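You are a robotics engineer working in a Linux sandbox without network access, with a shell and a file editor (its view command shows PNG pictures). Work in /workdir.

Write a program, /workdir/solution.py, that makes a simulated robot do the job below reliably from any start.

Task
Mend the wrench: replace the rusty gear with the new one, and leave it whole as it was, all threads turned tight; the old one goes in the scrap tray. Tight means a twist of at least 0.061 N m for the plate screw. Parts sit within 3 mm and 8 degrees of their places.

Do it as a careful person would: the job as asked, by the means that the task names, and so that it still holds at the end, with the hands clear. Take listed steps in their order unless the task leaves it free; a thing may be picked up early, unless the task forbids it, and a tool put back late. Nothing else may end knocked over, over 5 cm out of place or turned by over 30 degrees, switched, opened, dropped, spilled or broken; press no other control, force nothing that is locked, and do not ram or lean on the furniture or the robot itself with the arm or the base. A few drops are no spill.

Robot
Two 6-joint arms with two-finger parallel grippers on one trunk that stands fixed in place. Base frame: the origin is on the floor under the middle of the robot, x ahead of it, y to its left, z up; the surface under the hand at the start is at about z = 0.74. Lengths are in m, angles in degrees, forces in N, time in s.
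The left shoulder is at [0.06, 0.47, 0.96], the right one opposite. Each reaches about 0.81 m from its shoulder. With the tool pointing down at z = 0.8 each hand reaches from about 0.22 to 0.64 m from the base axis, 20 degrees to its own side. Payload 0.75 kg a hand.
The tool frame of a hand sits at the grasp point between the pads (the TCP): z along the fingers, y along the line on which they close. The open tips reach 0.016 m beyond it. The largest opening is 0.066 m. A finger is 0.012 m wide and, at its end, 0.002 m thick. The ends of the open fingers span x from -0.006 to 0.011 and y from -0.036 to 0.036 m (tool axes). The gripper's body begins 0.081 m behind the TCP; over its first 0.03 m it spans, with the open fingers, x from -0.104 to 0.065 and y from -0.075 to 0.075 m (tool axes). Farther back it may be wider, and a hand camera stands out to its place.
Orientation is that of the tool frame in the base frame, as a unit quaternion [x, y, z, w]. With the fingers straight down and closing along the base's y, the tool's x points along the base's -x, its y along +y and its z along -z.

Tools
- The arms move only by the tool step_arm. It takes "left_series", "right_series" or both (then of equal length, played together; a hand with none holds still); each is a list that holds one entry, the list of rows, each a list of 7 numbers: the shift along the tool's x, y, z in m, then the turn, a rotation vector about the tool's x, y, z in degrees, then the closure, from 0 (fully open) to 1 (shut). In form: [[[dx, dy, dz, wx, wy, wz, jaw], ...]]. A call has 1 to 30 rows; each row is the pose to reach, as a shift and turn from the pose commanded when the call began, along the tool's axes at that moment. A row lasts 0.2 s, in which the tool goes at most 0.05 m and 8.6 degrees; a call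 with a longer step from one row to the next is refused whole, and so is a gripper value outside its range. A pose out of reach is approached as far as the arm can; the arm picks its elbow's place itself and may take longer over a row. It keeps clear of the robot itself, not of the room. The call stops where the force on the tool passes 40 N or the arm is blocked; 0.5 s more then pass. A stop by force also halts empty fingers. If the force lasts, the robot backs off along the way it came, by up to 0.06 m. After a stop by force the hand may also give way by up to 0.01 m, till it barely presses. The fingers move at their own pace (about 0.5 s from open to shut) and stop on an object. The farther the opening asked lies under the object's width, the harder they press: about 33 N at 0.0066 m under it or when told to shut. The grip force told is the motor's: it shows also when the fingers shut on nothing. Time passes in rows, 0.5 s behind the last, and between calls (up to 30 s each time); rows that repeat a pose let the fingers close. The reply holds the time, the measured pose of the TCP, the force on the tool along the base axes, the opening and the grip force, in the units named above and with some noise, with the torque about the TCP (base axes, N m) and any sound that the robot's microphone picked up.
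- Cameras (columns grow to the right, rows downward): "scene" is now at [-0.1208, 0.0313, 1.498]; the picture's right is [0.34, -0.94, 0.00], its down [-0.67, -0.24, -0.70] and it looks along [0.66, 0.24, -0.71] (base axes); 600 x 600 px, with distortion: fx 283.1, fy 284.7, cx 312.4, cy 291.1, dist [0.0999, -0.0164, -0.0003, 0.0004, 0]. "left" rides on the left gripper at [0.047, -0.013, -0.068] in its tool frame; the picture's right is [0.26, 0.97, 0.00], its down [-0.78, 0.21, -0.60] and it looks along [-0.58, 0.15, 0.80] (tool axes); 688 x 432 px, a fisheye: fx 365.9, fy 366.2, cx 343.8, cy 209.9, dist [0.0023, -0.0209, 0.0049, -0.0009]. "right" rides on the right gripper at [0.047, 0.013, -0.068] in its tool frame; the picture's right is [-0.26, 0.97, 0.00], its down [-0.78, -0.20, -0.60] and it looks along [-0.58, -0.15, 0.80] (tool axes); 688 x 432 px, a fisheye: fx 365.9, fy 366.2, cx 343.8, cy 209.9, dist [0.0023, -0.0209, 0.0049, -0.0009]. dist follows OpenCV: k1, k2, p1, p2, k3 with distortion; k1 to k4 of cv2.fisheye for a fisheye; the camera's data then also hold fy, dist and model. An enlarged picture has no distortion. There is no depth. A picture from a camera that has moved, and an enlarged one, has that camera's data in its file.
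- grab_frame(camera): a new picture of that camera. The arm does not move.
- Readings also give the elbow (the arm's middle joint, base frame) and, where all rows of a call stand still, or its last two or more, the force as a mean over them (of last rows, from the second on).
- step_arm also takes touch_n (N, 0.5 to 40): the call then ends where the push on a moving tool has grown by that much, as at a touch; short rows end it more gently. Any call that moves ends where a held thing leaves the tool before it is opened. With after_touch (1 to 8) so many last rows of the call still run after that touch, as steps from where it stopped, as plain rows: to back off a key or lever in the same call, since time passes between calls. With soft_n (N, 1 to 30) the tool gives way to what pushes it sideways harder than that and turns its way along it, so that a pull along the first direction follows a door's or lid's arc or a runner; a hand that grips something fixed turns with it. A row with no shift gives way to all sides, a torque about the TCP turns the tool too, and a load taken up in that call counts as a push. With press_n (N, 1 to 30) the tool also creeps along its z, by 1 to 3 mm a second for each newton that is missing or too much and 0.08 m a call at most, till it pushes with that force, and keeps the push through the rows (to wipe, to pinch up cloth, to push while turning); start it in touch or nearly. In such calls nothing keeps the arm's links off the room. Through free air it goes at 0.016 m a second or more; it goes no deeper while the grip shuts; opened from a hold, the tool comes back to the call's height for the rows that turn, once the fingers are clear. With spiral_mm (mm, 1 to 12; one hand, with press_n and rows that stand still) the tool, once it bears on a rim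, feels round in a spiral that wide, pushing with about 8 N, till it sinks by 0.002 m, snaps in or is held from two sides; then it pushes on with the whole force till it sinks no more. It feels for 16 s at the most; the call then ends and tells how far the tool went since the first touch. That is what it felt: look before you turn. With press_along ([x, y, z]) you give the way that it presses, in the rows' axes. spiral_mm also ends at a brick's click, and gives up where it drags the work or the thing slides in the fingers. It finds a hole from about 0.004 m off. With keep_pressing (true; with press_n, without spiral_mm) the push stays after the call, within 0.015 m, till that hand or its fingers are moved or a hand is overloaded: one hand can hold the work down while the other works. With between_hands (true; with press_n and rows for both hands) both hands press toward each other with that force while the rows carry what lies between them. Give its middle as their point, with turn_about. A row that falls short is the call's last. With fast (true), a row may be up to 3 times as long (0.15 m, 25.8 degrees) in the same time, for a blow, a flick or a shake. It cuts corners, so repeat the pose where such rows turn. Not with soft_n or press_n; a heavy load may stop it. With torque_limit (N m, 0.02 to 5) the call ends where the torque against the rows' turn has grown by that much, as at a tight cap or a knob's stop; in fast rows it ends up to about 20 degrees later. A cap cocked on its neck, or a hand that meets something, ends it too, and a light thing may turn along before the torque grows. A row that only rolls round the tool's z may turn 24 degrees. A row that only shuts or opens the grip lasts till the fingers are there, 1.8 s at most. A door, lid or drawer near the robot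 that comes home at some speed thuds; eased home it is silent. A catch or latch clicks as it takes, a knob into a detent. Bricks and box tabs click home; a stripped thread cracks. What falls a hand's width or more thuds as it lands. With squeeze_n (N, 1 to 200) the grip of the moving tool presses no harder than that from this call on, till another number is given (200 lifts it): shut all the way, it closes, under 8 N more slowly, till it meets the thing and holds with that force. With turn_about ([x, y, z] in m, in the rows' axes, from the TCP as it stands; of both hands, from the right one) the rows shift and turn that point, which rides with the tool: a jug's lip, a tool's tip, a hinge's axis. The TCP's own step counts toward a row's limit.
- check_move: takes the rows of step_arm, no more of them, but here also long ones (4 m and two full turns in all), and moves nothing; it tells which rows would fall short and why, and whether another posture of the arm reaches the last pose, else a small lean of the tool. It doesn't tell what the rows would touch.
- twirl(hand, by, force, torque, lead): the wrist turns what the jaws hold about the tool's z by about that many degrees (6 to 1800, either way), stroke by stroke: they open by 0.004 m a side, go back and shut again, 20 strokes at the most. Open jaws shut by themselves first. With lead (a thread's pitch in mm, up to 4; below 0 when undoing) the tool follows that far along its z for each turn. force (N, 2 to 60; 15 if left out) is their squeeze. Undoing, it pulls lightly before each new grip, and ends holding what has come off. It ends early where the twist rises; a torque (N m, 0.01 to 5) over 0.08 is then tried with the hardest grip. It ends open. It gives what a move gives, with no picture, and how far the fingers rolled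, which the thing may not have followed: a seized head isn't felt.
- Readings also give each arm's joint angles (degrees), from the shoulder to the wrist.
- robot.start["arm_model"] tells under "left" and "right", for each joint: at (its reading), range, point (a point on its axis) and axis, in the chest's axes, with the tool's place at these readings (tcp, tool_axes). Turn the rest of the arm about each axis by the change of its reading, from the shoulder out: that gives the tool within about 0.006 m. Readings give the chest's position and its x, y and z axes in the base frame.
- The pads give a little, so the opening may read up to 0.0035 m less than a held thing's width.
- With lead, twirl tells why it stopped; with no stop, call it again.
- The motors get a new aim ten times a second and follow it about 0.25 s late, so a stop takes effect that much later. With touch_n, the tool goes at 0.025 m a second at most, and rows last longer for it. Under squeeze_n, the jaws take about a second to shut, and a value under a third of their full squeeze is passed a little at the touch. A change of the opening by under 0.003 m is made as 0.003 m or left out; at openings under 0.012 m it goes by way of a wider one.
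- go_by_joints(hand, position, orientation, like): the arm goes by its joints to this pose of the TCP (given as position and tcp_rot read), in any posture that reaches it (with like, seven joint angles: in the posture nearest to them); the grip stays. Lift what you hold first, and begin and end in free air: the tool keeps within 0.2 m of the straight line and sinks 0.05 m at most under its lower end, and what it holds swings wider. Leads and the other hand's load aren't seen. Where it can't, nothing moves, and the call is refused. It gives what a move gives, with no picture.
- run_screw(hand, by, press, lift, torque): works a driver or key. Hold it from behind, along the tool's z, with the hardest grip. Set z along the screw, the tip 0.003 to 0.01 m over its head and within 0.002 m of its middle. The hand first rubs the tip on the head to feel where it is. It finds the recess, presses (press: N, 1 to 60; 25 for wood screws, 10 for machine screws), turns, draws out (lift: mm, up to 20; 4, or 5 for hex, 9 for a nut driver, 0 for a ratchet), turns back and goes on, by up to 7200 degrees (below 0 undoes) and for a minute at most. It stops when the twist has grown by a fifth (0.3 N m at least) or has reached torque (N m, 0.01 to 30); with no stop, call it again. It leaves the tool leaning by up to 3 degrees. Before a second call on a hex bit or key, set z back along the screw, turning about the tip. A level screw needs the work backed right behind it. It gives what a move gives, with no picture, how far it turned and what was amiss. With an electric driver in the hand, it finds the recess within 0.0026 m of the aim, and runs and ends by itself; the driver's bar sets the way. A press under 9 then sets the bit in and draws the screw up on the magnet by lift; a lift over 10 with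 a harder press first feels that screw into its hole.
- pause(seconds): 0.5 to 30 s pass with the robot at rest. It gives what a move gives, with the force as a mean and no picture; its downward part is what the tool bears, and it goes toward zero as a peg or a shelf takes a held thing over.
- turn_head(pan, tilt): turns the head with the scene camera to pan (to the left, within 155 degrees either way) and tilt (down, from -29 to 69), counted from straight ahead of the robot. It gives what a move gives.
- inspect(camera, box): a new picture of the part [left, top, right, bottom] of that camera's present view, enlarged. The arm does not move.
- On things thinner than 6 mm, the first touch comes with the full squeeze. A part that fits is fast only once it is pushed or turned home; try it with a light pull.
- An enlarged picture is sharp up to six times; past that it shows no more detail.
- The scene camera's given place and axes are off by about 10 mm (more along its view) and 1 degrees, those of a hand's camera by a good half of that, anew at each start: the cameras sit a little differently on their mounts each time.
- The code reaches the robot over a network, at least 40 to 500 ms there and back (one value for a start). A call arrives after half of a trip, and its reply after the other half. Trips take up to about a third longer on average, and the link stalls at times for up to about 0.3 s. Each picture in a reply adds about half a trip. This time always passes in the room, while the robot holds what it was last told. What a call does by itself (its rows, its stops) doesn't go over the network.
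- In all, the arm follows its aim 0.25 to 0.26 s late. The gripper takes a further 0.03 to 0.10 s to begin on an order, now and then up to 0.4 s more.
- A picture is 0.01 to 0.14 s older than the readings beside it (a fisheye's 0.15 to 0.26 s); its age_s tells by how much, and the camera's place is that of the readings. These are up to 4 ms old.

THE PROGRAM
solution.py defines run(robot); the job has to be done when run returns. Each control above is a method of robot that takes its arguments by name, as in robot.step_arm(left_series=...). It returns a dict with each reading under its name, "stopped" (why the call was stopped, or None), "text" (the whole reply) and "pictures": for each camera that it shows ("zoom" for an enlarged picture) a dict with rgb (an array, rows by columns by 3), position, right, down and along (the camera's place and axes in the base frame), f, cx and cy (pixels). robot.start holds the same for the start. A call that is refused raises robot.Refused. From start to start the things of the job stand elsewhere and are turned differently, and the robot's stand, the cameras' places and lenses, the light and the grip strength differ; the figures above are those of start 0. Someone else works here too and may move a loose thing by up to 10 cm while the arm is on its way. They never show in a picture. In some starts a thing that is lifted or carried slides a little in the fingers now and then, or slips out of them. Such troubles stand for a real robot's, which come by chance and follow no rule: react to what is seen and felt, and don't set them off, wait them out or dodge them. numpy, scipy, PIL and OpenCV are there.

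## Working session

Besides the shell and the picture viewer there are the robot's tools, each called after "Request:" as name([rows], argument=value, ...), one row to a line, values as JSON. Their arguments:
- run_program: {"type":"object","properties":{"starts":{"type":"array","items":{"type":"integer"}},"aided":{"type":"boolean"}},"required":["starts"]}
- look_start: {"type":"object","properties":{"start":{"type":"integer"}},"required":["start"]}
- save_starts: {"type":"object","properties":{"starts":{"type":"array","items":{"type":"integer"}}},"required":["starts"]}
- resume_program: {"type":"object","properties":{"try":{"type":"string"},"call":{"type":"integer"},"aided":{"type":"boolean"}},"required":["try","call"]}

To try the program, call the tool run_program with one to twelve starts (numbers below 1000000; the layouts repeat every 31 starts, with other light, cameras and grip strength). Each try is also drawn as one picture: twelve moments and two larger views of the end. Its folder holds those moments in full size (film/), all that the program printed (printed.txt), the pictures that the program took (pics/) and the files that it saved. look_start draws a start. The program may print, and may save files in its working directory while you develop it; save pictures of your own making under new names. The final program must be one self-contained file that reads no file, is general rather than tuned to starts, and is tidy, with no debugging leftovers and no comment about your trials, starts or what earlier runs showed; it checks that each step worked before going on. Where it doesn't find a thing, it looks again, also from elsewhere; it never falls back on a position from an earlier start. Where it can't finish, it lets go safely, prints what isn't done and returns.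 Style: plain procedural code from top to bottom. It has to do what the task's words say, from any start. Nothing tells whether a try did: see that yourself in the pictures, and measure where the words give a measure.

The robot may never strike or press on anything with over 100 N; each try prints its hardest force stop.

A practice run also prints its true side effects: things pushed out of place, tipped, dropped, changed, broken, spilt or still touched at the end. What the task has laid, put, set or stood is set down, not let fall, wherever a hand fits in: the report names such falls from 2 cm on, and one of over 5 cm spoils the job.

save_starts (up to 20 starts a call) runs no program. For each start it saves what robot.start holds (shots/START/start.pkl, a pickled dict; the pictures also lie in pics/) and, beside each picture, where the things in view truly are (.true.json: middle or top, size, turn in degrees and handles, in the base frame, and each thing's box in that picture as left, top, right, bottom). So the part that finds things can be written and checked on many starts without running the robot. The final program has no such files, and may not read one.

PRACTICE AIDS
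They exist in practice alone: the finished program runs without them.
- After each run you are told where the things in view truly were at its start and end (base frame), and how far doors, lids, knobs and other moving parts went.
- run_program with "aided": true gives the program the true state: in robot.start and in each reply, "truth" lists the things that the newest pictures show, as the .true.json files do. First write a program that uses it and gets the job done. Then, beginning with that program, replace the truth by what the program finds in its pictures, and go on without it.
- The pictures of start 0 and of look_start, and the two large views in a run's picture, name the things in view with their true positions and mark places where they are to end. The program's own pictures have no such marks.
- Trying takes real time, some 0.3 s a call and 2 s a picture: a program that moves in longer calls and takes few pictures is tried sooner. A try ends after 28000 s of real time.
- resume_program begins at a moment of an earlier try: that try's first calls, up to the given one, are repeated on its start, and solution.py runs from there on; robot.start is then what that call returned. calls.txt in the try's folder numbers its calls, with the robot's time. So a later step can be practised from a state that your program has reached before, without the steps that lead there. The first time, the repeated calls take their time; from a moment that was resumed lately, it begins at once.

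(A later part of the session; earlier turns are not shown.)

View /workdir/pics/m.png

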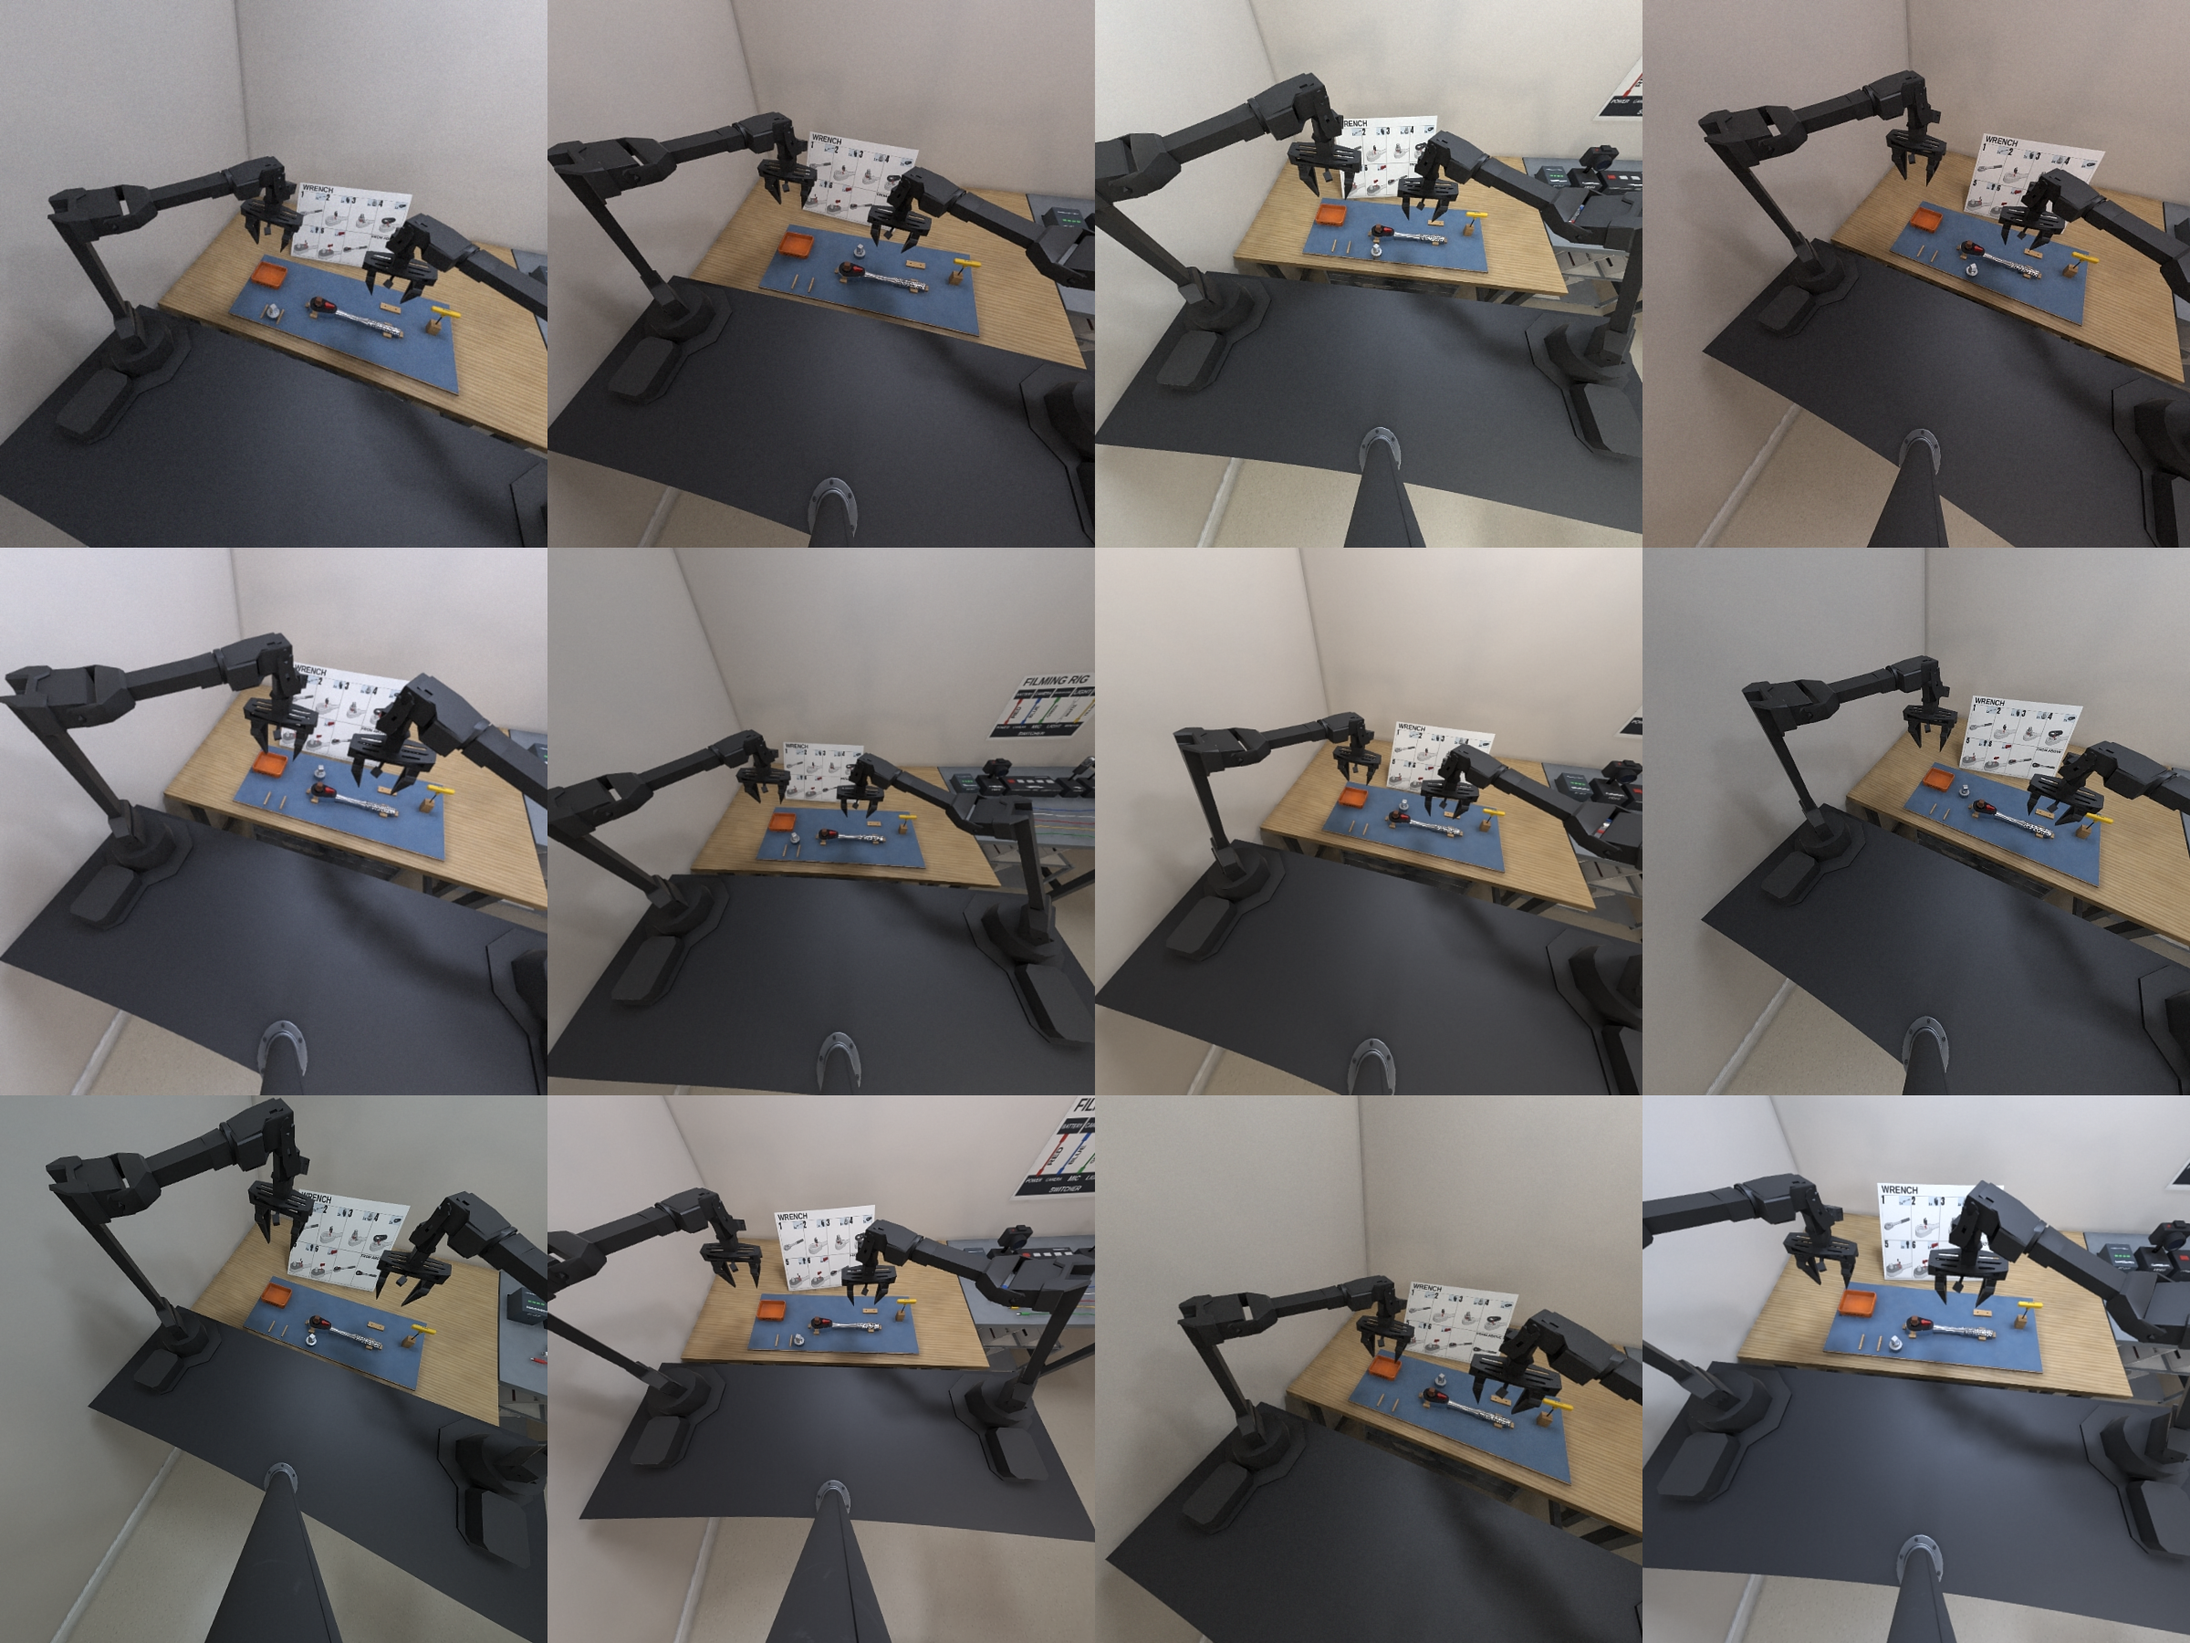

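```bash
cd /workdir; mkdir -p dev; cat > dev/base.py <<'EOF'
import numpy as np, cv2, pickle, json, time
from scipy.spatial.transform import Rotation as Rot
np.set_printoptions(precision=4, suppress=True, linewidth=200)
DOWN = np.diag([-1.0, 1.0, -1.0])
def rz(a): return Rot.from_euler('z', a, degrees=True).as_matrix()
def ry(a): return Rot.from_euler('y', a, degrees=True).as_matrix()
def rx(a): return Rot.from_euler('x', a, degrees=True).as_matrix()
def rv(R): return Rot.from_matrix(R).as_rotvec(degrees=True)
def vr(v): return Rot.from_rotvec(v, degrees=True).as_matrix()
S = {}
def pose(r, h): return np.array(r[h+'_position']), Rot.from_quat(r[h+'_tcp_rot']).as_matrix()
def init(robot):
    S['robot'] = robot; S['last'] = robot.start
    for h in ('left', 'right'):
        p, R = pose(robot.start, h)
        S[h] = dict(p=p, R=R, jaw=0.0)
def show(r, h, tag=''):
    p, R = pose(r, h)
    print(tag, h, 't', r['t'], 'p', p, 'err', (p-S[h]['p'])*1000, 'rerr', rv(R@S[h]['R'].T).round(2), 'F', r[h+'_contact_force'], 'T', r[h+'_wrist_torque'], 'w', r[h+'_width'], r[h+'_finger_force'], 'q', r[h+'_joint angles'], r['stopped'])
def move(h, p=None, R=None, jaw=None, step=0.03, turn=8.0, hold=0, **kw):
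    a = S[h]
    p = a['p'] if p is None else np.array(p, float); R = a['R'] if R is None else R; jaw = a['jaw'] if jaw is None else jaw
    while True:
        d = a['R'].T@(p-a['p']); w = rv(a['R'].T@R)
        n = max(1, int(np.ceil(max(np.linalg.norm(d)/step, np.linalg.norm(w)/turn))))
        m = min(n, 30-hold)
        rows = [[*(d*k/n), *(w*k/n), jaw] for k in range(1, m+1)]
        rows += [rows[-1]]*hold
        rows = [[float(x) for x in r] for r in rows]
        r = S['robot'].step_arm(**{h+'_series': [rows]}, **kw)
        a['p'] = a['p']+a['R']@d*m/n; a['R'] = a['R']@vr(w*m/n); a['jaw'] = jaw
        S['last'] = r
        if m == n or r['stopped']: break
    show(r, h)
    return r
EOF
cat > dev/e1.py <<'EOF'
def run(robot):
    init(robot)
    print([a for a in dir(robot) if not a.startswith('_')])
    r = move('left', [0.30, 0.42, 1.0], DOWN)
    print(r.keys(), r['text'], r['pictures'].keys())
    move('right', [0.30, -0.40, 1.0], DOWN)
    r = robot.turn_head(pan=0, tilt=45); print(r['text'], r['pictures'].keys())
    r = robot.grab_frame(camera='scene'); print(r['text'], r.keys())
    r = robot.inspect(camera='scene', box=[220, 190, 370, 300]); print(r['text'], {k:(v if k!='rgb' else v.shape) for k,v in r['pictures']['zoom'].items()})
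    r = robot.inspect(camera='scene', box=[260, 290, 360, 390]); print(r['text'], {k:(v if k!='rgb' else v.shape) for k,v in r['pictures']['zoom'].items()})
    r = robot.inspect(camera='scene', box=[180, 220, 440, 440]); print(r['text'], {k:(v if k!='rgb' else v.shape) for k,v in r['pictures']['zoom'].items()})
    move('right', [0.52, 0.08, 0.98], ry(-35)@DOWN)
    r = robot.grab_frame(camera='right')
    move('right', [0.40, 0.06, 0.90], DOWN)
    move('right', [0.42, 0.06, 0.85], DOWN)
    r = robot.grab_frame(camera='right')
    r = robot.inspect(camera='right', box=[200, 0, 500, 220]); print(r['text'], {k:(v if k!='rgb' else v.shape) for k,v in r['pictures']['zoom'].items()})
    move('right', [0.385, 0.065, 0.845], DOWN)
    r = robot.grab_frame(camera='right')
    r = robot.inspect(camera='right', box=[200, 60, 500, 280]); print(r['text'], {k:(v if k!='rgb' else v.shape) for k,v in r['pictures']['zoom'].items()})
    move('right', [0.415, 0.02, 0.835], rz(90)@DOWN)
    r = robot.grab_frame(camera='right')
    r = robot.inspect(camera='right', box=[200, 60, 500, 320]); print(r['text'], {k:(v if k!='rgb' else v.shape) for k,v in r['pictures']['zoom'].items()})
    print(r.get('truth'))
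EOF
cat dev/base.py dev/e1.py > solution.py
```

```text
(no output)
```

Request:
run_program(starts=[0], aided=true)

```text
start 0: the program ran to its end; ended at 21 s after 19 calls; force stops 0; side effects: none; picture: runs/003_start0/film.png
truly, at the start (base frame, m): gear middle [0.333, 0.223, 0.779], turned 147.0 degrees; ratchet cover plate middle [0.415, 0.07, 0.786], turned -90.0 degrees; plate screw middle [0.403, 0.038, 0.78], turned -90.0 degrees; plate screw middle [0.427, 0.038, 0.78], turned -90.0 degrees; red reversing lever middle [0.415, 0.05, 0.791], turned -90.0 degrees; rusty gear middle [0.415, 0.088, 0.785], turned -90.0 degrees; scrap tray top [0.49, 0.303, 0.756], turned -90.0 degrees; wrench body middle [0.415, -0.031, 0.766], turned -90.0 degrees; yellow t-handle hex key middle [0.47, -0.277, 0.811], turned -90.0 degrees; blue work board middle [0.45, 0.018, 0.767], turned -90.0 degrees; scrap tray middle [0.49, 0.303, 0.766], turned -90.0 degrees
truly, at the end (base frame, m): gear middle [0.333, 0.223, 0.779], turned 147.0 degrees; ratchet cover plate middle [0.415, 0.07, 0.786], turned -90.0 degrees; plate screw middle [0.403, 0.038, 0.78], turned -90.0 degrees; plate screw middle [0.427, 0.038, 0.78], turned -90.0 degrees; red reversing lever middle [0.415, 0.05, 0.791], turned -90.0 degrees; rusty gear middle [0.415, 0.088, 0.785], turned -90.0 degrees; scrap tray top [0.49, 0.303, 0.756], turned -90.0 degrees; wrench body middle [0.415, -0.031, 0.766], turned -90.0 degrees; blue work board middle [0.45, 0.018, 0.767], turned -90.0 degrees; yellow t-handle hex key middle [0.47, -0.277, 0.811], turned -90.0 degrees; scrap tray middle [0.49, 0.303, 0.766], turned -90.0 degrees; wrench leaflet middle [0.773, 0.076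, 0.873], turned -82.0 degrees
.6, 55.4] None
2.03 times; it has an f, cx and cy of its own {'position': array([ 0.2977, -0.0022,  0.924 ]), 'right': array([ 0.2481,  0.968 , -0.0391]), 'down': array([ 0.8372, -0.1938,  0.5114]), 'along': array([ 0.4874, -0.1595, -0.8585]), 'f': 741.4, 'cx': 327.8, 'cy': 439.7, 'age_s': 0.16, 'rgb': (688, 688, 3)}
 right t 20.3 p [ 0.3625 -0.0577  0.8409] err [-52.5 -77.7   5.9] rerr [-0.49  6.16 -0.32] F [8.1, 12.1, -2.8] T [-0.07, 0.06, -0.07] w 0.066 0.0 q [52.0, 41.8, 0.0, 68.5, 4.7, 73.9, -39.3] None
2.03 times; it has an f, cx and cy of its own {'position': array([ 0.3583, -0.1039,  0.9095]), 'right': array([-0.9599,  0.2608,  0.1025]), 'down': array([0.272 , 0.7792, 0.5647]), 'along': array([ 0.0674,  0.5699, -0.8189]), 'f': 741.4, 'cx': 327.8, 'cy': 393.5, 'age_s': 0.172, 'rgb': (688, 688, 3)}
[{'name': 'gear', 'centre': [0.333, 0.223, 0.779], 'size': [0.043, 0.043, 0.055], 'yaw': 147.0, 'tilt': 0, 'foot_top_z': [0.752, 0.807]}, {'name': 'ratchet cover plate', 'centre': [0.415, 0.07, 0.786], 'size': [0.096, 0.06, 0.012], 'yaw': -90.0, 'tilt': 0, 'foot_top_z': [0.78, 0.792]}, {'name': 'plate screw', 'centre': [0.403, 0.038, 0.78], 'size': [0.008, 0.008, 0.017], 'yaw': -90.0, 'tilt': 0, 'foot_top_z': [0.772, 0.789]}, {'name': 'plate screw', 'centre': [0.427, 0.038, 0.78], 'size': [0.008, 0.008, 0.017], 'yaw': -90.0, 'tilt': 0, 'foot_top_z': [0.772, 0.789]}, {'name': 'red reversing lever', 'centre': [0.415, 0.05, 0.791], 'size': [0.032, 0.014, 0.013], 'yaw': -90.0, 'tilt': 0, 'foot_top_z': [0.784, 0.797]}, {'name': 'rusty gear', 'centre': [0.415, 0.088, 0.785], 'size': [0.043, 0.043, 0.055], 'yaw': -90.0, 'tilt': 0, 'foot_top_z': [0.758, 0.813]}, {'name': 'scrap tray', 'top': [0.49, 0.303, 0.756], 'size': [0.1, 0.086], 'yaw': -90.0},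 {'name': 'wrench body', 'centre': [0.415, -0.031, 0.766], 'size': [0.302, 0.064, 0.028], 'yaw': -90.0, 'tilt': 0, 'foot_top_z': [0.752, 0.78]}, {'name': 'blue work board', 'centre': [0.45, 0.018, 0.767], 'size': [0.72, 0.32, 0.054], 'yaw': -90.0, 'tilt': 0, 'foot_top_z': [0.74, 0.794]}, {'name': 'yellow t-handle hex key', 'centre': [0.47, -0.277, 0.811], 'size': [0.076, 0.015, 0.111], 'yaw': -90.0, 'tilt': 0, 'foot_top_z': [0.756, 0.867]}, {'name': 'scrap tray', 'centre': [0.49, 0.303, 0.766], 'size': [0.115, 0.1, 0.028], 'yaw': -90.0, 'tilt': 0, 'foot_top_z': [0.752, 0.78]}, {'name': 'wrench leaflet', 'centre': [0.773, 0.076, 0.873], 'size': [0.42, 0.193, 0.265], 'yaw': -82.0, 'tilt': 0, 'foot_top_z': [0.74, 1.005]}]
```

```bash
cd /workdir; ls -R runs/003_start0; cat runs/003_start0/printed.txt | cut -c1-900; cat runs/003_start0/calls.txt | cut -c1-300
```

```text
runs/003_start0:
calls.txt
film
film.png
pics
printed.txt
solution.py

runs/003_start0/film:
00_0s.png
01_0s.png
02_6s.png
03_6s.png
04_7s.png
05_7s.png
06_12s.png
07_12s.png
08_17s.png
09_17s.png
10_21s.png
11_21s.png

runs/003_start0/pics:
000_left.json
000_left.png
000_right.json
000_right.png
000_scene.json
000_scene.png
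005_scene.json
005_scene.png
006_zoom.json
006_zoom.png
007_zoom.json
007_zoom.png
008_zoom.json
008_zoom.png
011_right.json
011_right.png
014_right.json
014_right.png
015_zoom.json
015_zoom.png
017_right.json
017_right.png
019_zoom.json
019_zoom.png
021_right.json
021_right.png
022_zoom.json
022_zoom.png
['Refused', 'start']
 left t 2.1 p [0.3014 0.4185 1.0009] err [ 1.4 -1.5  0.9] rerr [-0.46  0.23 -0.11] F [5.6, -2.2, 2.1] T [0.05, 0.1, 0.12] w 0.066 0.0 q [11.7, -19.9, 0.0, 121.8, 0.4, 78.3, 11.6] None
dict_keys(['stopped', 'text', 't', 'left_position', 'left_tcp_rot', 'left_contact_force', 'left_wrist_torque', 'left_width', 'left_finger_force', 'left_joint angles', 'left_elbow', 'right_position', 'right_tcp_rot', 'right_contact_force', 'right_wrist_torque', 'right_width', 'right_finger_force', 'right_joint angles', 'right_elbow', "left joints allow a turn about the tool's z of", 'chest position', 'chest axes', 'head pan, tilt', 'truth', 'pictures']) t: 2.1
left_position: [0.3014, 0.4185, 1.0009]
left_tcp_rot: [0.001, 1.0, -0.004, -0.002]
left_contact_force: [5.6, -2.2, 2.1]
left_wrist_torque: [0.05, 0.1, 0.12]
left_width: 0.066
left_finger_force: 0.0
left_joint angles: [11.7, -19.9, 0.0, 121.8, 0.4, 78.3, 11.6]
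left_elbow: [0.0149, 0.479, 1.2619]
right_position: [0.341, -0.0812, 1.0049]
right_tcp_rot: [-0.003, 1.0, -0.01, -0.009]
right_contact_force: [-2.5, -3.2, -2.0]
right_wrist_torque: [0.05, -0.07, 0.0]
right_width: 0.066
right_finger_force: 0.2
right_joint angles: [54.0, 26.0, 0.0, 63.8, 0.2, 91.7, 53.6]
right_elbow: [0.1693, -0.32, 1.204]
left joints allow a turn about the tool's z of: [180.0, -160.0]
chest position: [-0.0, 0.0001, 0.96]
chest axes: [[1.0, 0.0, 0.0], [0.0, 1.0, 0.0], [0.0, 0.0, 1.0]]
head pan, tilt: [19.9, 45.2] dict_keys([])
 right t 5.0 p [ 0.3001 -0.398   0.9986] err [ 0.1  2.  -1.4] rerr [ 0.92  0.11 -0.34] F [5.9, 3.0, 2.1] T [-0.09, 0.04, -0.08] w 0.066 0.0 q [16.0, -19.3, 0.0, 121.7, 0.9, 77.4, 16.0] None
t: 6.4
left_position: [0.301, 0.4185, 1.0005]
left_tcp_rot: [0.001, 1.0, -0.004, -0.002]
left_contact_force: [5.8, -2.1, 1.3]
left_wrist_torque: [0.05, 0.14, 0.13]
left_width: 0.066
left_finger_force: 0.0
left_joint angles: [11.7, -20.0, 0.0, 121.9, 0.4, 78.2, 11.5]
left_elbow: [0.0139, 0.4791, 1.2619]
right_position: [0.2998, -0.3979, 0.9985]
right_tcp_rot: [0.002, 1.0, 0.009, -0.001]
right_contact_force: [5.6, 2.6, 1.8]
right_wrist_torque: [-0.07, 0.04, -0.1]
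right_width: 0.066
right_finger_force: 0.1
right_joint angles: [16.0, -19.3, 0.0, 121.8, 1.0, 77.4, 15.9]
right_elbow: [0.0178, -0.4819, 1.263]
chest position: [-0.0, 0.0001, 0.96]
chest axes: [[1.0, 0.0, 0.0], [0.0, 1.0, 0.0], [0.0, 0.0, 1.0]]
head pan, tilt: [0.1, 45.0] dict_keys([])
taken dict_keys(['stopped', 'text', 'taken', 'truth', 'pictures'])
4.03 times; it has an f, cx and cy of its own {'position': array([-0.115 ,  0.0001,  1.4984]), 'right': array([ 0.0012, -1.    ,  0.    ]), 'down': array([-0.7066, -0.0008, -0.7076]), 'along': array([ 0.7076,  0.0008, -0.7066]), 'f': 1141.0, 'cx': 368.8, 'cy': 482.1, 'age_s': 0.114, 'rgb': (600, 600, 3)}
6.02 times; it has an f, cx and cy of its own {'position': array([-0.115 ,  0.0001,  1.4984]), 'right': array([ 0.0012, -1.    ,  0.    ]), 'down': array([-0.7066, -0.0008, -0.7076]), 'along': array([ 0.7076,  0.0008, -0.7066]), 'f': 1704.4, 'cx': 314.3, 'cy': 10.3, 'age_s': 0.123, 'rgb': (600, 600, 3)}
2.36 times; it has an f, cx and cy of its own {'position': array([-0.115 ,  0.0001,  1.4984]), 'right': array([ 0.0012, -1.    ,  0.    ]), 'down': array([-0.7066, -0.0008, -0.7076]), 'along': array([ 0.7076,  0.0008, -0.7066]), 'f': 667.2, 'cx': 305.3, 'cy': 212.5, 'age_s': 0.121, 'rgb': (600, 600, 3)}
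 right t 11.7 p [ 0.4858 -0.001   0.9862] err [-34.2 -81.    6.2] rerr [ 0.54  5.82 -0.19] F [-0.6, -2.0, 2.2] T [0.1, 0.04, -0.03] w 0.066 0.1 q [54.9, 58.9, 0.0, 12.4, -23.3, 90.7, 51.3] None
 right t 13.8 p [ 0.3575 -0.0187  0.9065] err [-42.5 -78.7   6.5] rerr [-0.69  5.84 -0.  ] F [9.7, 16.0, 0.3] T [0.03, -0.11, -0.09] w 0.066 0.0 q [55.0, 45.3, 0.0, 49.2, 4.4, 89.5, 54.7] None
 right t 14.9 p [ 0.3727 -0.0162  0.8696] err [-47.3 -76.2  19.6] rerr [0.46 5.27 0.11] F [0.4, 1.8, 2.5] T [-0.1, 0.03, -0.1] w 0.066 0.0 q [53.8, 48.4, 0.0, 50.4, 4.6, 84.0, 53.0] None
1.89 times; it has an f, cx and cy of its own {'position': array([ 0.3325, -0.0058,  0.9411]), 'right': array([ 0.2541,  0.967 , -0.0141]), 'down': array([ 0.8282, -0.2101,  0.5196]), 'along': array([ 0.4996, -0.1437, -0.8543]), 'f': 691.8, 'cx': 327.4, 'cy': 575.7, 'age_s': 0.192, 'rgb': (688, 688, 3)}
 right t 16.6 p [ 0.3373 -0.0139  0.8523] err [-47.7 -78.9   7.3] rerr [-0.8   6.19  0.46] F [8.5, 13.6, -2.0] T [-0.07, -0.05, 0.12] w 0.066 0.0 q [56.9, 45.9, 0.0, 58.5, 4.8, 79.6, 55.4] None
2.03 times; it has an f, cx and cy of its own {'position': array([ 0.2977, -0.0022,  0.924 ]), 'right': array([ 0.2481,  0.968 , -0.0391]), 'down': array([ 0.8372, -0.1938,  0.5114]), 'along': array([ 0.4874, -0.1595, -0.8585]), 'f': 741.4, 'cx': 327.8, 'cy': 439.7, 'age_s': 0.16, 'rgb': (688, 688, 3)}
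 right t 20.3 p [ 0.3625 -0.0577  0.8409] err [-52.5 -77.7   5.9] rerr [-0.49  6.16 -0.32] F [8.1, 12.1, -2.8] T [-0.07, 0.06, -0.07] w 0.066 0.0 q [52.0, 41.8, 0.0, 68.5, 4.7, 73.9, -39.3] None
2.03 times; it has an f, cx and cy of its own {'position': array([ 0.3583, -0.1039,  0.9095]), 'right': array([-0.9599,  0.2608,  0.1025]), 'down': array([0.272 , 0.7792, 0.5647]), 'along': array([ 0.0674,  0.5699, -0.8189]), 'f': 741.4, 'cx': 327.8, 'cy': 393.5, 'age_s': 0.172, 'rgb': (688, 688, 3)}
[{'name': 'gear', 'centre': [0.333, 0.223, 0.779], 'size': [0.043, 0.043, 0.055], 'yaw': 147.0, 'tilt': 0, 'foot_top_z': [0.752, 0.807]}, {'name': 'ratchet cover plate', 'centre': [0.415, 0.07, 0.786], 'size': [0.096, 0.06, 0.012], 'yaw': -90.0, 'tilt': 0, 'foot_top_z': [0.78, 0.792]}, {'name': 'plate screw', 'centre': [0.403, 0.038, 0.78], 'size': [0.008, 0.008, 0.017], 'yaw': -90.0, 'tilt': 0, 'foot_top_z': [0.772, 0.789]}, {'name': 'plate screw', 'centre': [0.427, 0.038, 0.78], 'size': [0.008, 0.008, 0.017], 'yaw': -90.0, 'tilt': 0, 'foot_top_z': [0.772, 0.789]}, {'name': 'red reversing lever', 'centre': [0.415, 0.05, 0.791], 'size': [0.032, 0.014, 0.013], 'yaw': -90.0, 'tilt': 0, 'foot_top_z': [0.784, 0.797]}, {'name': 'rusty gear', 'centre': [0.415, 0.088, 0.785], 'size': [0.043, 0.043, 0.055], 'yaw': -90.0, 'tilt': 0, 'foot_top_z': [0.758, 0.813]}, {'name': 'scrap tray', 'top': [0.
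1 2.1 s step_arm
2 5.0 s step_arm
3 6.4 s turn_head
4 6.6 s grab_frame
5 6.9 s inspect
6 7.2 s inspect
7 7.5 s inspect
8 11.7 s step_arm
9 11.8 s grab_frame
10 13.8 s step_arm
11 14.9 s step_arm
12 15.1 s grab_frame
13 15.4 s inspect
14 16.6 s step_arm
15 16.8 s grab_frame
16 17.1 s inspect
17 20.3 s step_arm
18 20.5 s grab_frame
19 20.8 s inspect
```

View /workdir/runs/003_start0/film.png

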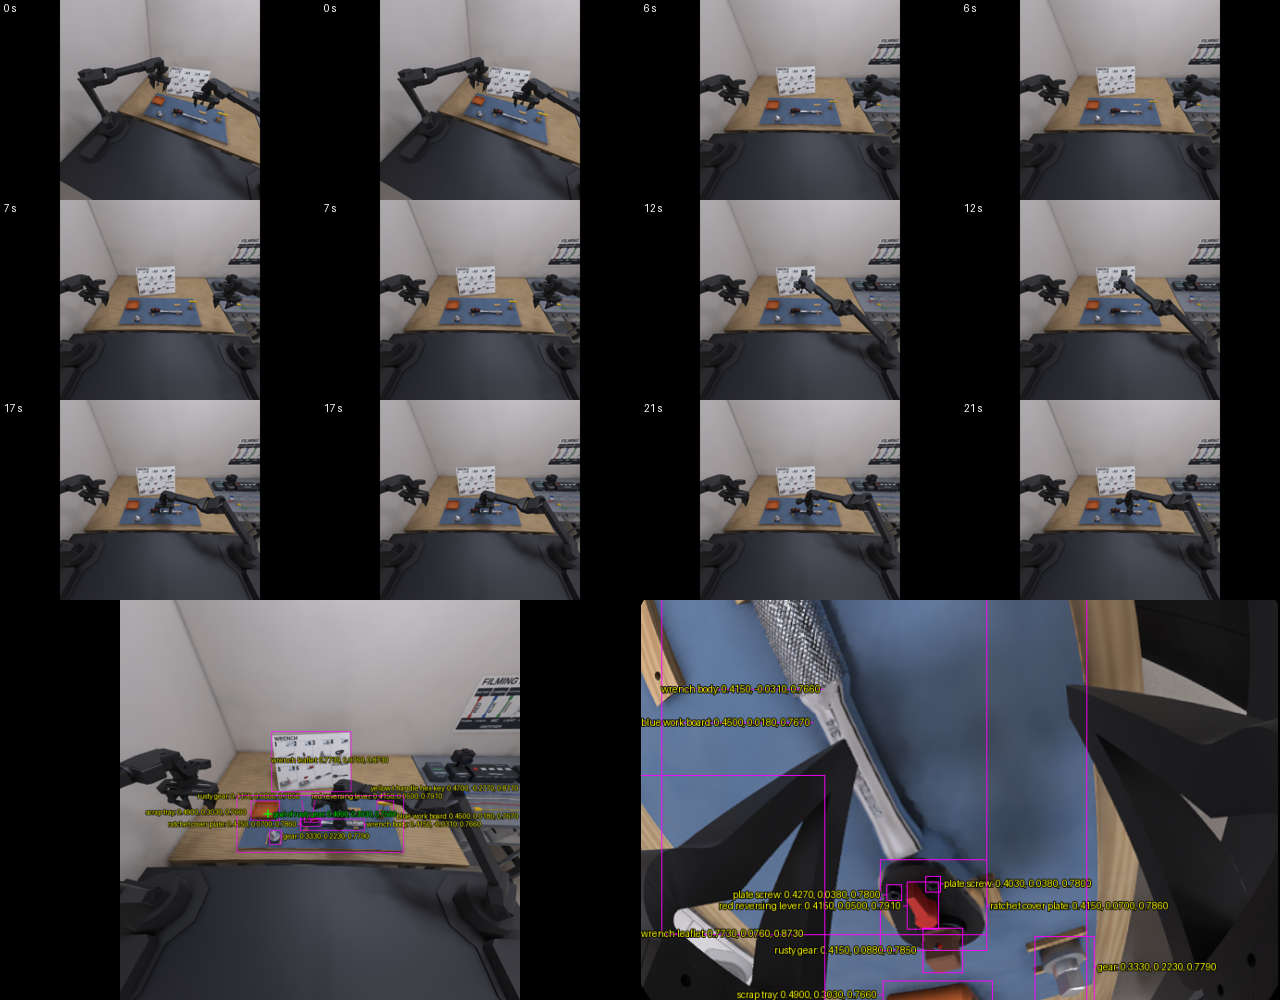

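View /workdir/runs/003_start0/pics/006_zoom.png

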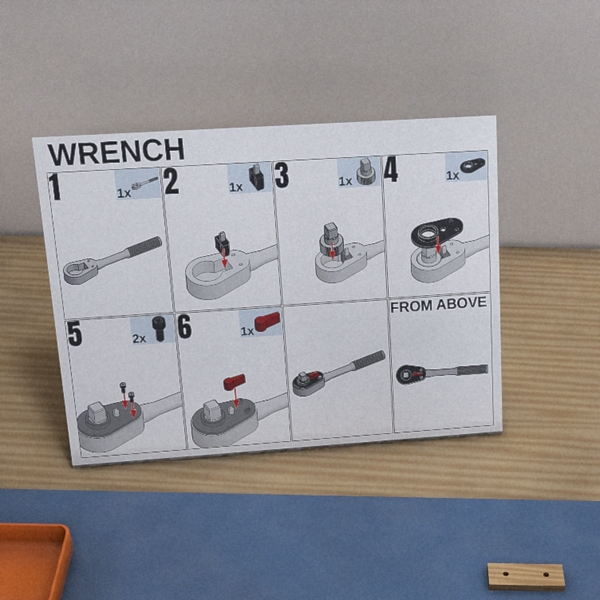

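View /workdir/runs/003_start0/pics/011_right.png

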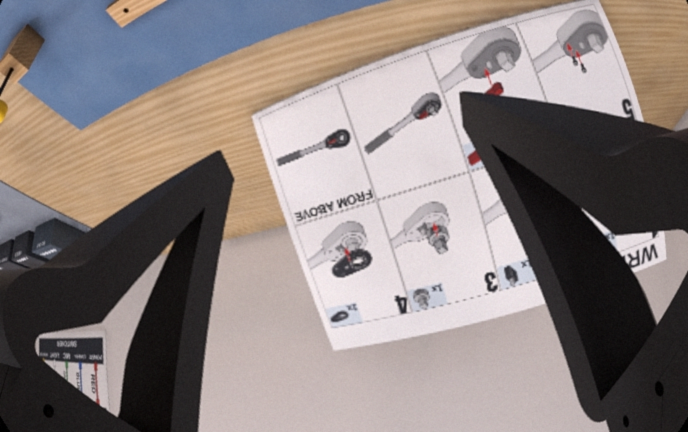

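View /workdir/runs/003_start0/pics/007_zoom.png

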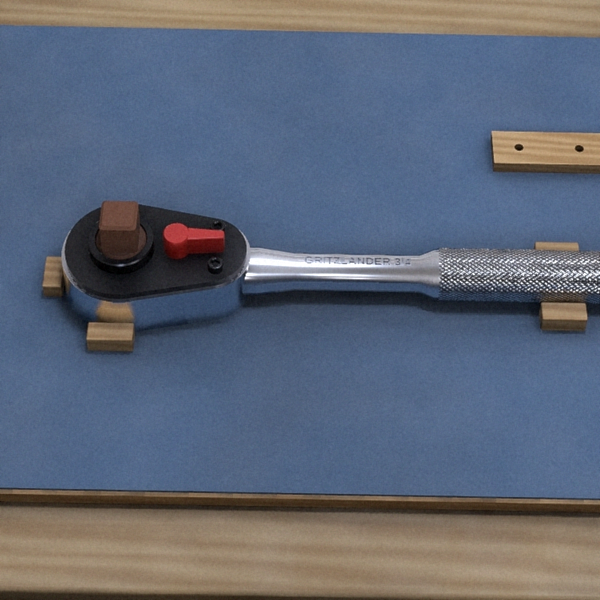

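View /workdir/runs/003_start0/pics/022_zoom.png

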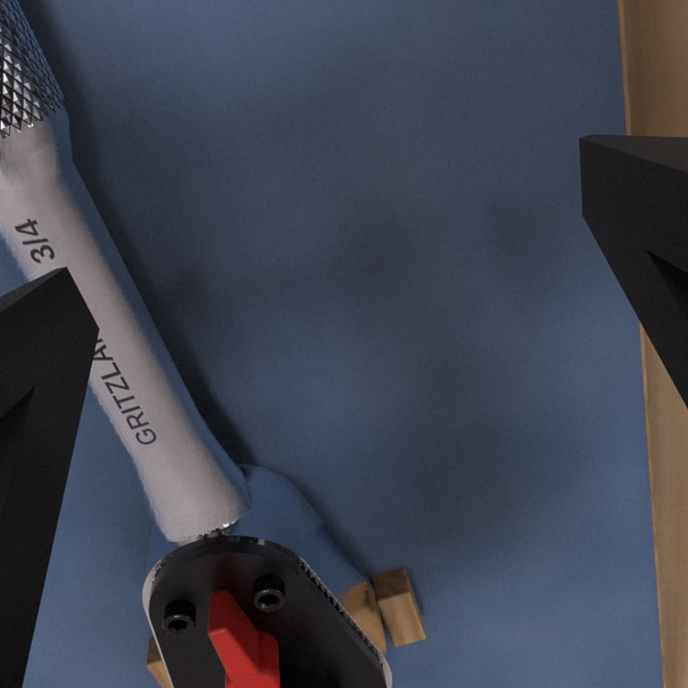

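```bash
cd /workdir; cat > dev/e1.py <<'EOF'
LOG=[]
def snap(robot, h, box=None):
    r = robot.grab_frame(camera=h) if box is None else robot.inspect(camera=h, box=box)
    pic = r['pictures'][h if box is None else 'zoom']
    LOG.append(dict(pic=pic, cam=h, box=box, read={k:v for k,v in S['last'].items() if k not in('pictures','truth')}, cmd=dict(S['left'])))
def run(robot):
    init(robot)
    move('right', [0.30, -0.40, 1.0], DOWN)
    move('left', [0.48, 0.16, 0.98], rz(-25)@ry(-35)@DOWN)
    snap(robot,'left')
    snap(robot,'left',[200,20,360,180])
    snap(robot,'left',[330,20,490,180])
    snap(robot,'left',[200,160,360,320])
    snap(robot,'left',[330,160,490,320])
    for yaw in (0,-45,-90,-135,-180,-90,0,45,90):
        R = rz(yaw)@DOWN
        r=move('left', np.array([0.415, 0.065, 0.86])-R[:,0]*0.02, R, hold=2)
        snap(robot,'left')
        snap(robot,'left',[160,0,560,400])
    print(r['text'])
    for jaw in (0,0.5,0.8,1.0):
        move('left', [0.40, 0.16, 0.86], DOWN, jaw=jaw, hold=3)
        snap(robot,'left')
        snap(robot,'left',[160,0,560,400])
    snap(robot,'scene',[260,240,360,340])
    pickle.dump(LOG, open('log.pkl','wb'))
EOF
cat dev/base.py dev/e1.py > solution.py
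```

```text
(no output)
```

Request:
run_program(starts=[0], aided=true)

```text
start 0: the program ran to its end; ended at 47 s after 47 calls; force stops 0; side effects: none; picture: runs/004_start0/film.png
truly, at the start (base frame, m): gear middle [0.333, 0.223, 0.779], turned 147.0 degrees; ratchet cover plate middle [0.415, 0.07, 0.786], turned -90.0 degrees; plate screw middle [0.403, 0.038, 0.78], turned -90.0 degrees; plate screw middle [0.427, 0.038, 0.78], turned -90.0 degrees; red reversing lever middle [0.415, 0.05, 0.791], turned -90.0 degrees; rusty gear middle [0.415, 0.088, 0.785], turned -90.0 degrees; scrap tray top [0.49, 0.303, 0.756], turned -90.0 degrees; wrench body middle [0.415, -0.031, 0.766], turned -90.0 degrees; yellow t-handle hex key middle [0.47, -0.277, 0.811], turned -90.0 degrees; blue work board middle [0.45, 0.018, 0.767], turned -90.0 degrees; scrap tray middle [0.49, 0.303, 0.766], turned -90.0 degrees
truly, at the end (base frame, m): gear middle [0.333, 0.223, 0.779], turned 147.0 degrees; ratchet cover plate middle [0.415, 0.07, 0.786], turned -90.0 degrees; plate screw middle [0.403, 0.038, 0.78], turned -90.0 degrees; plate screw middle [0.427, 0.038, 0.78], turned -90.0 degrees; red reversing lever middle [0.415, 0.05, 0.791], turned -90.0 degrees; rusty gear middle [0.415, 0.088, 0.785], turned -90.0 degrees; scrap tray top [0.49, 0.303, 0.756], turned -90.0 degrees; blue work board middle [0.45, 0.018, 0.767], turned -90.0 degrees; wrench body middle [0.415, -0.031, 0.766], turned -90.0 degrees; scrap tray middle [0.49, 0.303, 0.766], turned -90.0 degrees; yellow t-handle hex key middle [0.47, -0.277, 0.811], turned -90.0 degrees; wrench leaflet middle [0.773, 0.076, 0.873], turned -82.0 degrees
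0.57 -0.  ] F [8.7, -12.0, -1.4] T [0.13, -0.02, 0.1] w 0.066 0.1 q [50.5, 42.0, 0.0, 66.1, -0.2, 73.0, -129.5] None
 left t 24.4 p [0.4136 0.0432 0.8599] err [-1.4 -1.8 -0.1] rerr [ 0.32  0.   -0.89] F [-9.2, 11.8, 0.1] T [-0.11, -0.05, -0.15] w 0.066 0.0 q [50.4, 47.4, 0.0, 53.9, -0.3, 79.0, -40.4] None
 left t 28.5 p [0.4343 0.0624 0.8568] err [-0.7 -2.6 -3.2] rerr [ 0.46  0.   -0.69] F [3.6, -5.2, 0.1] T [0.06, -0.03, -0.11] w 0.066 0.0 q [47.5, 47.5, 0.0, 54.6, -0.3, 78.4, 46.9] None
 left t 31.4 p [0.4274 0.0775 0.8496] err [ -1.7421  -1.6421 -10.4   ] rerr [ 0.87  0.61 -0.95] F [10.8, -12.1, -2.6] T [0.1, 0.05, -0.12] w 0.066 0.1 q [47.0, 44.5, 0.0, 61.4, -0.2, 75.1, 91.1] None
 left t 34.3 p [0.418  0.087  0.8509] err [ 3.   2.  -9.1] rerr [ 1.13  0.65 -0.  ] F [8.6, -7.3, -2.5] T [-0.05, 0.05, -0.1] w 0.066 0.1 q [47.1, 41.6, 0.0, 66.8, -0.3, 72.9, 137.0] None
t: 34.3
left_position: [0.418, 0.087, 0.8509]
left_tcp_rot: [-0.707, 0.707, 0.011, 0.003]
left_contact_force: [8.6, -7.3, -2.5]
left_mean force: [10.31, -10.12, -1.94]
left_wrist_torque: [-0.05, 0.05, -0.1]
left_width: 0.066
left_finger_force: 0.1
left_joint angles: [47.1, 41.6, 0.0, 66.8, -0.3, 72.9, 137.0]
left_elbow: [0.226, 0.292, 1.1452]
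right_position: [0.2991, -0.3974, 0.9996]
right_tcp_rot: [0.002, 1.0, 0.008, 0.0]
right_contact_force: [5.3, 3.2, 1.7]
right_mean force: [5.75, 2.93, 1.65]
right_wrist_torque: [-0.01, -0.08, -0.08]
right_width: 0.066
right_finger_force: 0.0
right_joint angles: [16.2, -19.5, 0.0, 121.7, 0.8, 77.6, 16.2]
right_elbow: [0.0181, -0.4821, 1.263]
left joints allow a turn about the tool's z of: [310.0, -30.0]
chest position: [-0.0, 0.0001, 0.96]
chest axes: [[1.0, 0.0, 0.0], [0.0, 1.0, 0.0], [0.0, 0.0, 1.0]]
head pan, tilt: [19.9, 45.2]
 left t 38.6 p [0.3985 0.1577 0.8543] err [-1.5 -2.3 -5.7] rerr [0.8  0.46 0.23] F [8.3, -8.1, -2.3] T [0.03, 0.1, 0.15] w 0.066 0.1 q [42.8, 29.1, 0.0, 88.6, -0.3, 63.3, 43.1] None
 left t 40.9 p [0.3987 0.1575 0.8539] err [-1.3 -2.5 -6.1] rerr [0.69 0.34 0.11] F [7.8, -8.5, -3.1] T [0.06, 0.03, 0.06] w 0.033 0.1 q [42.8, 29.1, 0.0, 88.7, -0.3, 63.0, 42.9] None
 left t 43.2 p [0.3983 0.1578 0.8546] err [-1.7 -2.2 -5.4] rerr [ 0.57  0.46 -0.11] F [6.8, -8.0, -1.8] T [0.08, 0.12, 0.12] w 0.013 0.0 q [42.7, 29.0, 0.0, 88.7, -0.1, 63.1, 42.6] None
 left t 45.6 p [0.3983 0.1585 0.8547] err [-1.7 -1.5 -5.3] rerr [ 0.8   0.57 -0.23] F [2.4, -4.7, -3.9] T [-0.11, -0.03, 0.07] w 0.0 26.0 q [42.7, 29.0, 0.0, 88.7, -0.2, 63.3, 42.6] None
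```

```bash
cd /workdir; ls runs/*/; ls runs/004*/pics | grep png | tr '\n' ' '; grep -v '^[a-z]*_\|^chest\|^head' runs/004*/printed.txt | cut -c1-250
```

```text
runs/003_start0/:
calls.txt
film
film.png
pics
printed.txt
solution.py

runs/004_start0/:
calls.txt
film
film.png
log.pkl
pics
printed.txt
solution.py
000_left.png 000_right.png 000_scene.png 003_left.png 004_zoom.png 006_zoom.png 007_zoom.png 008_zoom.png 010_left.png 011_zoom.png 014_left.png 015_zoom.png 017_left.png 018_zoom.png 021_left.png 022_zoom.png 024_left.png 025_zoom.png 028_left.png 029_zoom.png 031_left.png 032_zoom.png 035_left.png 036_zoom.png 038_left.png 039_zoom.png 042_left.png 043_zoom.png 045_left.png 046_zoom.png 048_left.png 049_zoom.png 052_left.png 053_zoom.png 054_zoom.png  right t 2.9 p [ 0.2995 -0.3974  0.9998] err [-0.5  2.6 -0.2] rerr [ 0.8   0.   -0.34] F [5.3, 2.6, 1.4] T [-0.06, -0.1, -0.11] w 0.066 0.0 q [16.2, -19.5, 0.0, 121.6, 0.8, 77.6, 16.3] None
 left t 4.8 p [0.4784 0.1582 0.9862] err [-1.6 -1.8  6.2] rerr [-0.48  0.05  0.02] F [-0.5, -1.6, 3.6] T [-0.07, 0.12, 0.09] w 0.066 0.1 q [39.8, 12.6, 0.0, 94.9, -12.9, 38.9, 22.5] None
 left t 8.6 p [0.4371 0.0662 0.8622] err [2.1 1.2 2.2] rerr [ 0.34 -0.   -0.  ] F [-7.9, 10.0, 1.5] T [0.07, 0.0, -0.15] w 0.066 0.0 q [47.0, 46.8, 0.0, 54.7, -0.1, 78.7, 47.0] None
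 left t 11.5 p [0.432  0.0539 0.8605] err [2.8579 3.0421 0.5   ] rerr [0.6  0.25 0.69] F [-10.4, 11.0, -1.2] T [-0.11, -0.04, 0.07] w 0.066 0.0 q [48.2, 48.8, 0.0, 51.3, -0.1, 80.5, 3.9] None
 left t 14.4 p [0.4173 0.0477 0.848 ] err [  2.3   2.7 -12. ] rerr [1.05 0.57 0.73] F [11.6, -13.2, -3.1] T [0.07, 0.1, 0.15] w 0.066 0.1 q [49.9, 48.7, 0.0, 53.9, -0.4, 78.6, -39.4] None
 left t 17.3 p [0.4045 0.0532 0.8498] err [  3.6421   2.3421 -10.2   ] rerr [1.01 0.54 0.65] F [11.4, -12.5, -2.4] T [0.11, -0.03, 0.09] w 0.066 0.0 q [50.5, 45.3, 0.0, 59.9, -0.2, 75.8, -83.9] None
 left t 20.2 p [0.3952 0.0648 0.85  ] err [  0.2  -0.2 -10. ] rerr [ 1.03  0.57 -0.  ] F [8.7, -12.0, -1.4] T [0.13, -0.02, 0.1] w 0.066 0.1 q [50.5, 42.0, 0.0, 66.1, -0.2, 73.0, -129.5] None
 left t 24.4 p [0.4136 0.0432 0.8599] err [-1.4 -1.8 -0.1] rerr [ 0.32  0.   -0.89] F [-9.2, 11.8, 0.1] T [-0.11, -0.05, -0.15] w 0.066 0.0 q [50.4, 47.4, 0.0, 53.9, -0.3, 79.0, -40.4] None
 left t 28.5 p [0.4343 0.0624 0.8568] err [-0.7 -2.6 -3.2] rerr [ 0.46  0.   -0.69] F [3.6, -5.2, 0.1] T [0.06, -0.03, -0.11] w 0.066 0.0 q [47.5, 47.5, 0.0, 54.6, -0.3, 78.4, 46.9] None
 left t 31.4 p [0.4274 0.0775 0.8496] err [ -1.7421  -1.6421 -10.4   ] rerr [ 0.87  0.61 -0.95] F [10.8, -12.1, -2.6] T [0.1, 0.05, -0.12] w 0.066 0.1 q [47.0, 44.5, 0.0, 61.4, -0.2, 75.1, 91.1] None
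 left t 34.3 p [0.418  0.087  0.8509] err [ 3.   2.  -9.1] rerr [ 1.13  0.65 -0.  ] F [8.6, -7.3, -2.5] T [-0.05, 0.05, -0.1] w 0.066 0.1 q [47.1, 41.6, 0.0, 66.8, -0.3, 72.9, 137.0] None
t: 34.3
left joints allow a turn about the tool's z of: [310.0, -30.0]
 left t 38.6 p [0.3985 0.1577 0.8543] err [-1.5 -2.3 -5.7] rerr [0.8  0.46 0.23] F [8.3, -8.1, -2.3] T [0.03, 0.1, 0.15] w 0.066 0.1 q [42.8, 29.1, 0.0, 88.6, -0.3, 63.3, 43.1] None
 left t 40.9 p [0.3987 0.1575 0.8539] err [-1.3 -2.5 -6.1] rerr [0.69 0.34 0.11] F [7.8, -8.5, -3.1] T [0.06, 0.03, 0.06] w 0.033 0.1 q [42.8, 29.1, 0.0, 88.7, -0.3, 63.0, 42.9] None
 left t 43.2 p [0.3983 0.1578 0.8546] err [-1.7 -2.2 -5.4] rerr [ 0.57  0.46 -0.11] F [6.8, -8.0, -1.8] T [0.08, 0.12, 0.12] w 0.013 0.0 q [42.7, 29.0, 0.0, 88.7, -0.1, 63.1, 42.6] None
 left t 45.6 p [0.3983 0.1585 0.8547] err [-1.7 -1.5 -5.3] rerr [ 0.8   0.57 -0.23] F [2.4, -4.7, -3.9] T [-0.11, -0.03, 0.07] w 0.0 26.0 q [42.7, 29.0, 0.0, 88.7, -0.2, 63.3, 42.6] None
```

```bash
cd /workdir; cat > dev/mont.py <<'EOF'
import sys
from PIL import Image, ImageDraw
# usage: mont.py cols size files...
cols=int(sys.argv[1]); sz=int(sys.argv[2]); fs=sys.argv[3:]
ims=[Image.open(f).convert('RGB') for f in fs]
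ims=[im.resize((sz,int(sz*im.size[1]/im.size[0])),Image.LANCZOS) for im in ims]
h=max(im.size[1] for im in ims)
W=Image.new('RGB',(cols*sz,h*((len(ims)+cols-1)//cols)))
for i,(im,f) in enumerate(zip(ims,fs)):
    ImageDraw.Draw(im).text((3,3),f.split('/')[-1][:-4],fill=(255,255,0))
    W.paste(im,((i%cols)*sz,(i//cols)*h))
W.save('/workdir/pics/m.png')
EOF
cd runs/004_start0/pics; python3 /workdir/dev/mont.py 3 688 011_zoom.png 018_zoom.png 025_zoom.png 039_zoom.png 049_zoom.png 053_zoom.png
```

```text
(no output)
```

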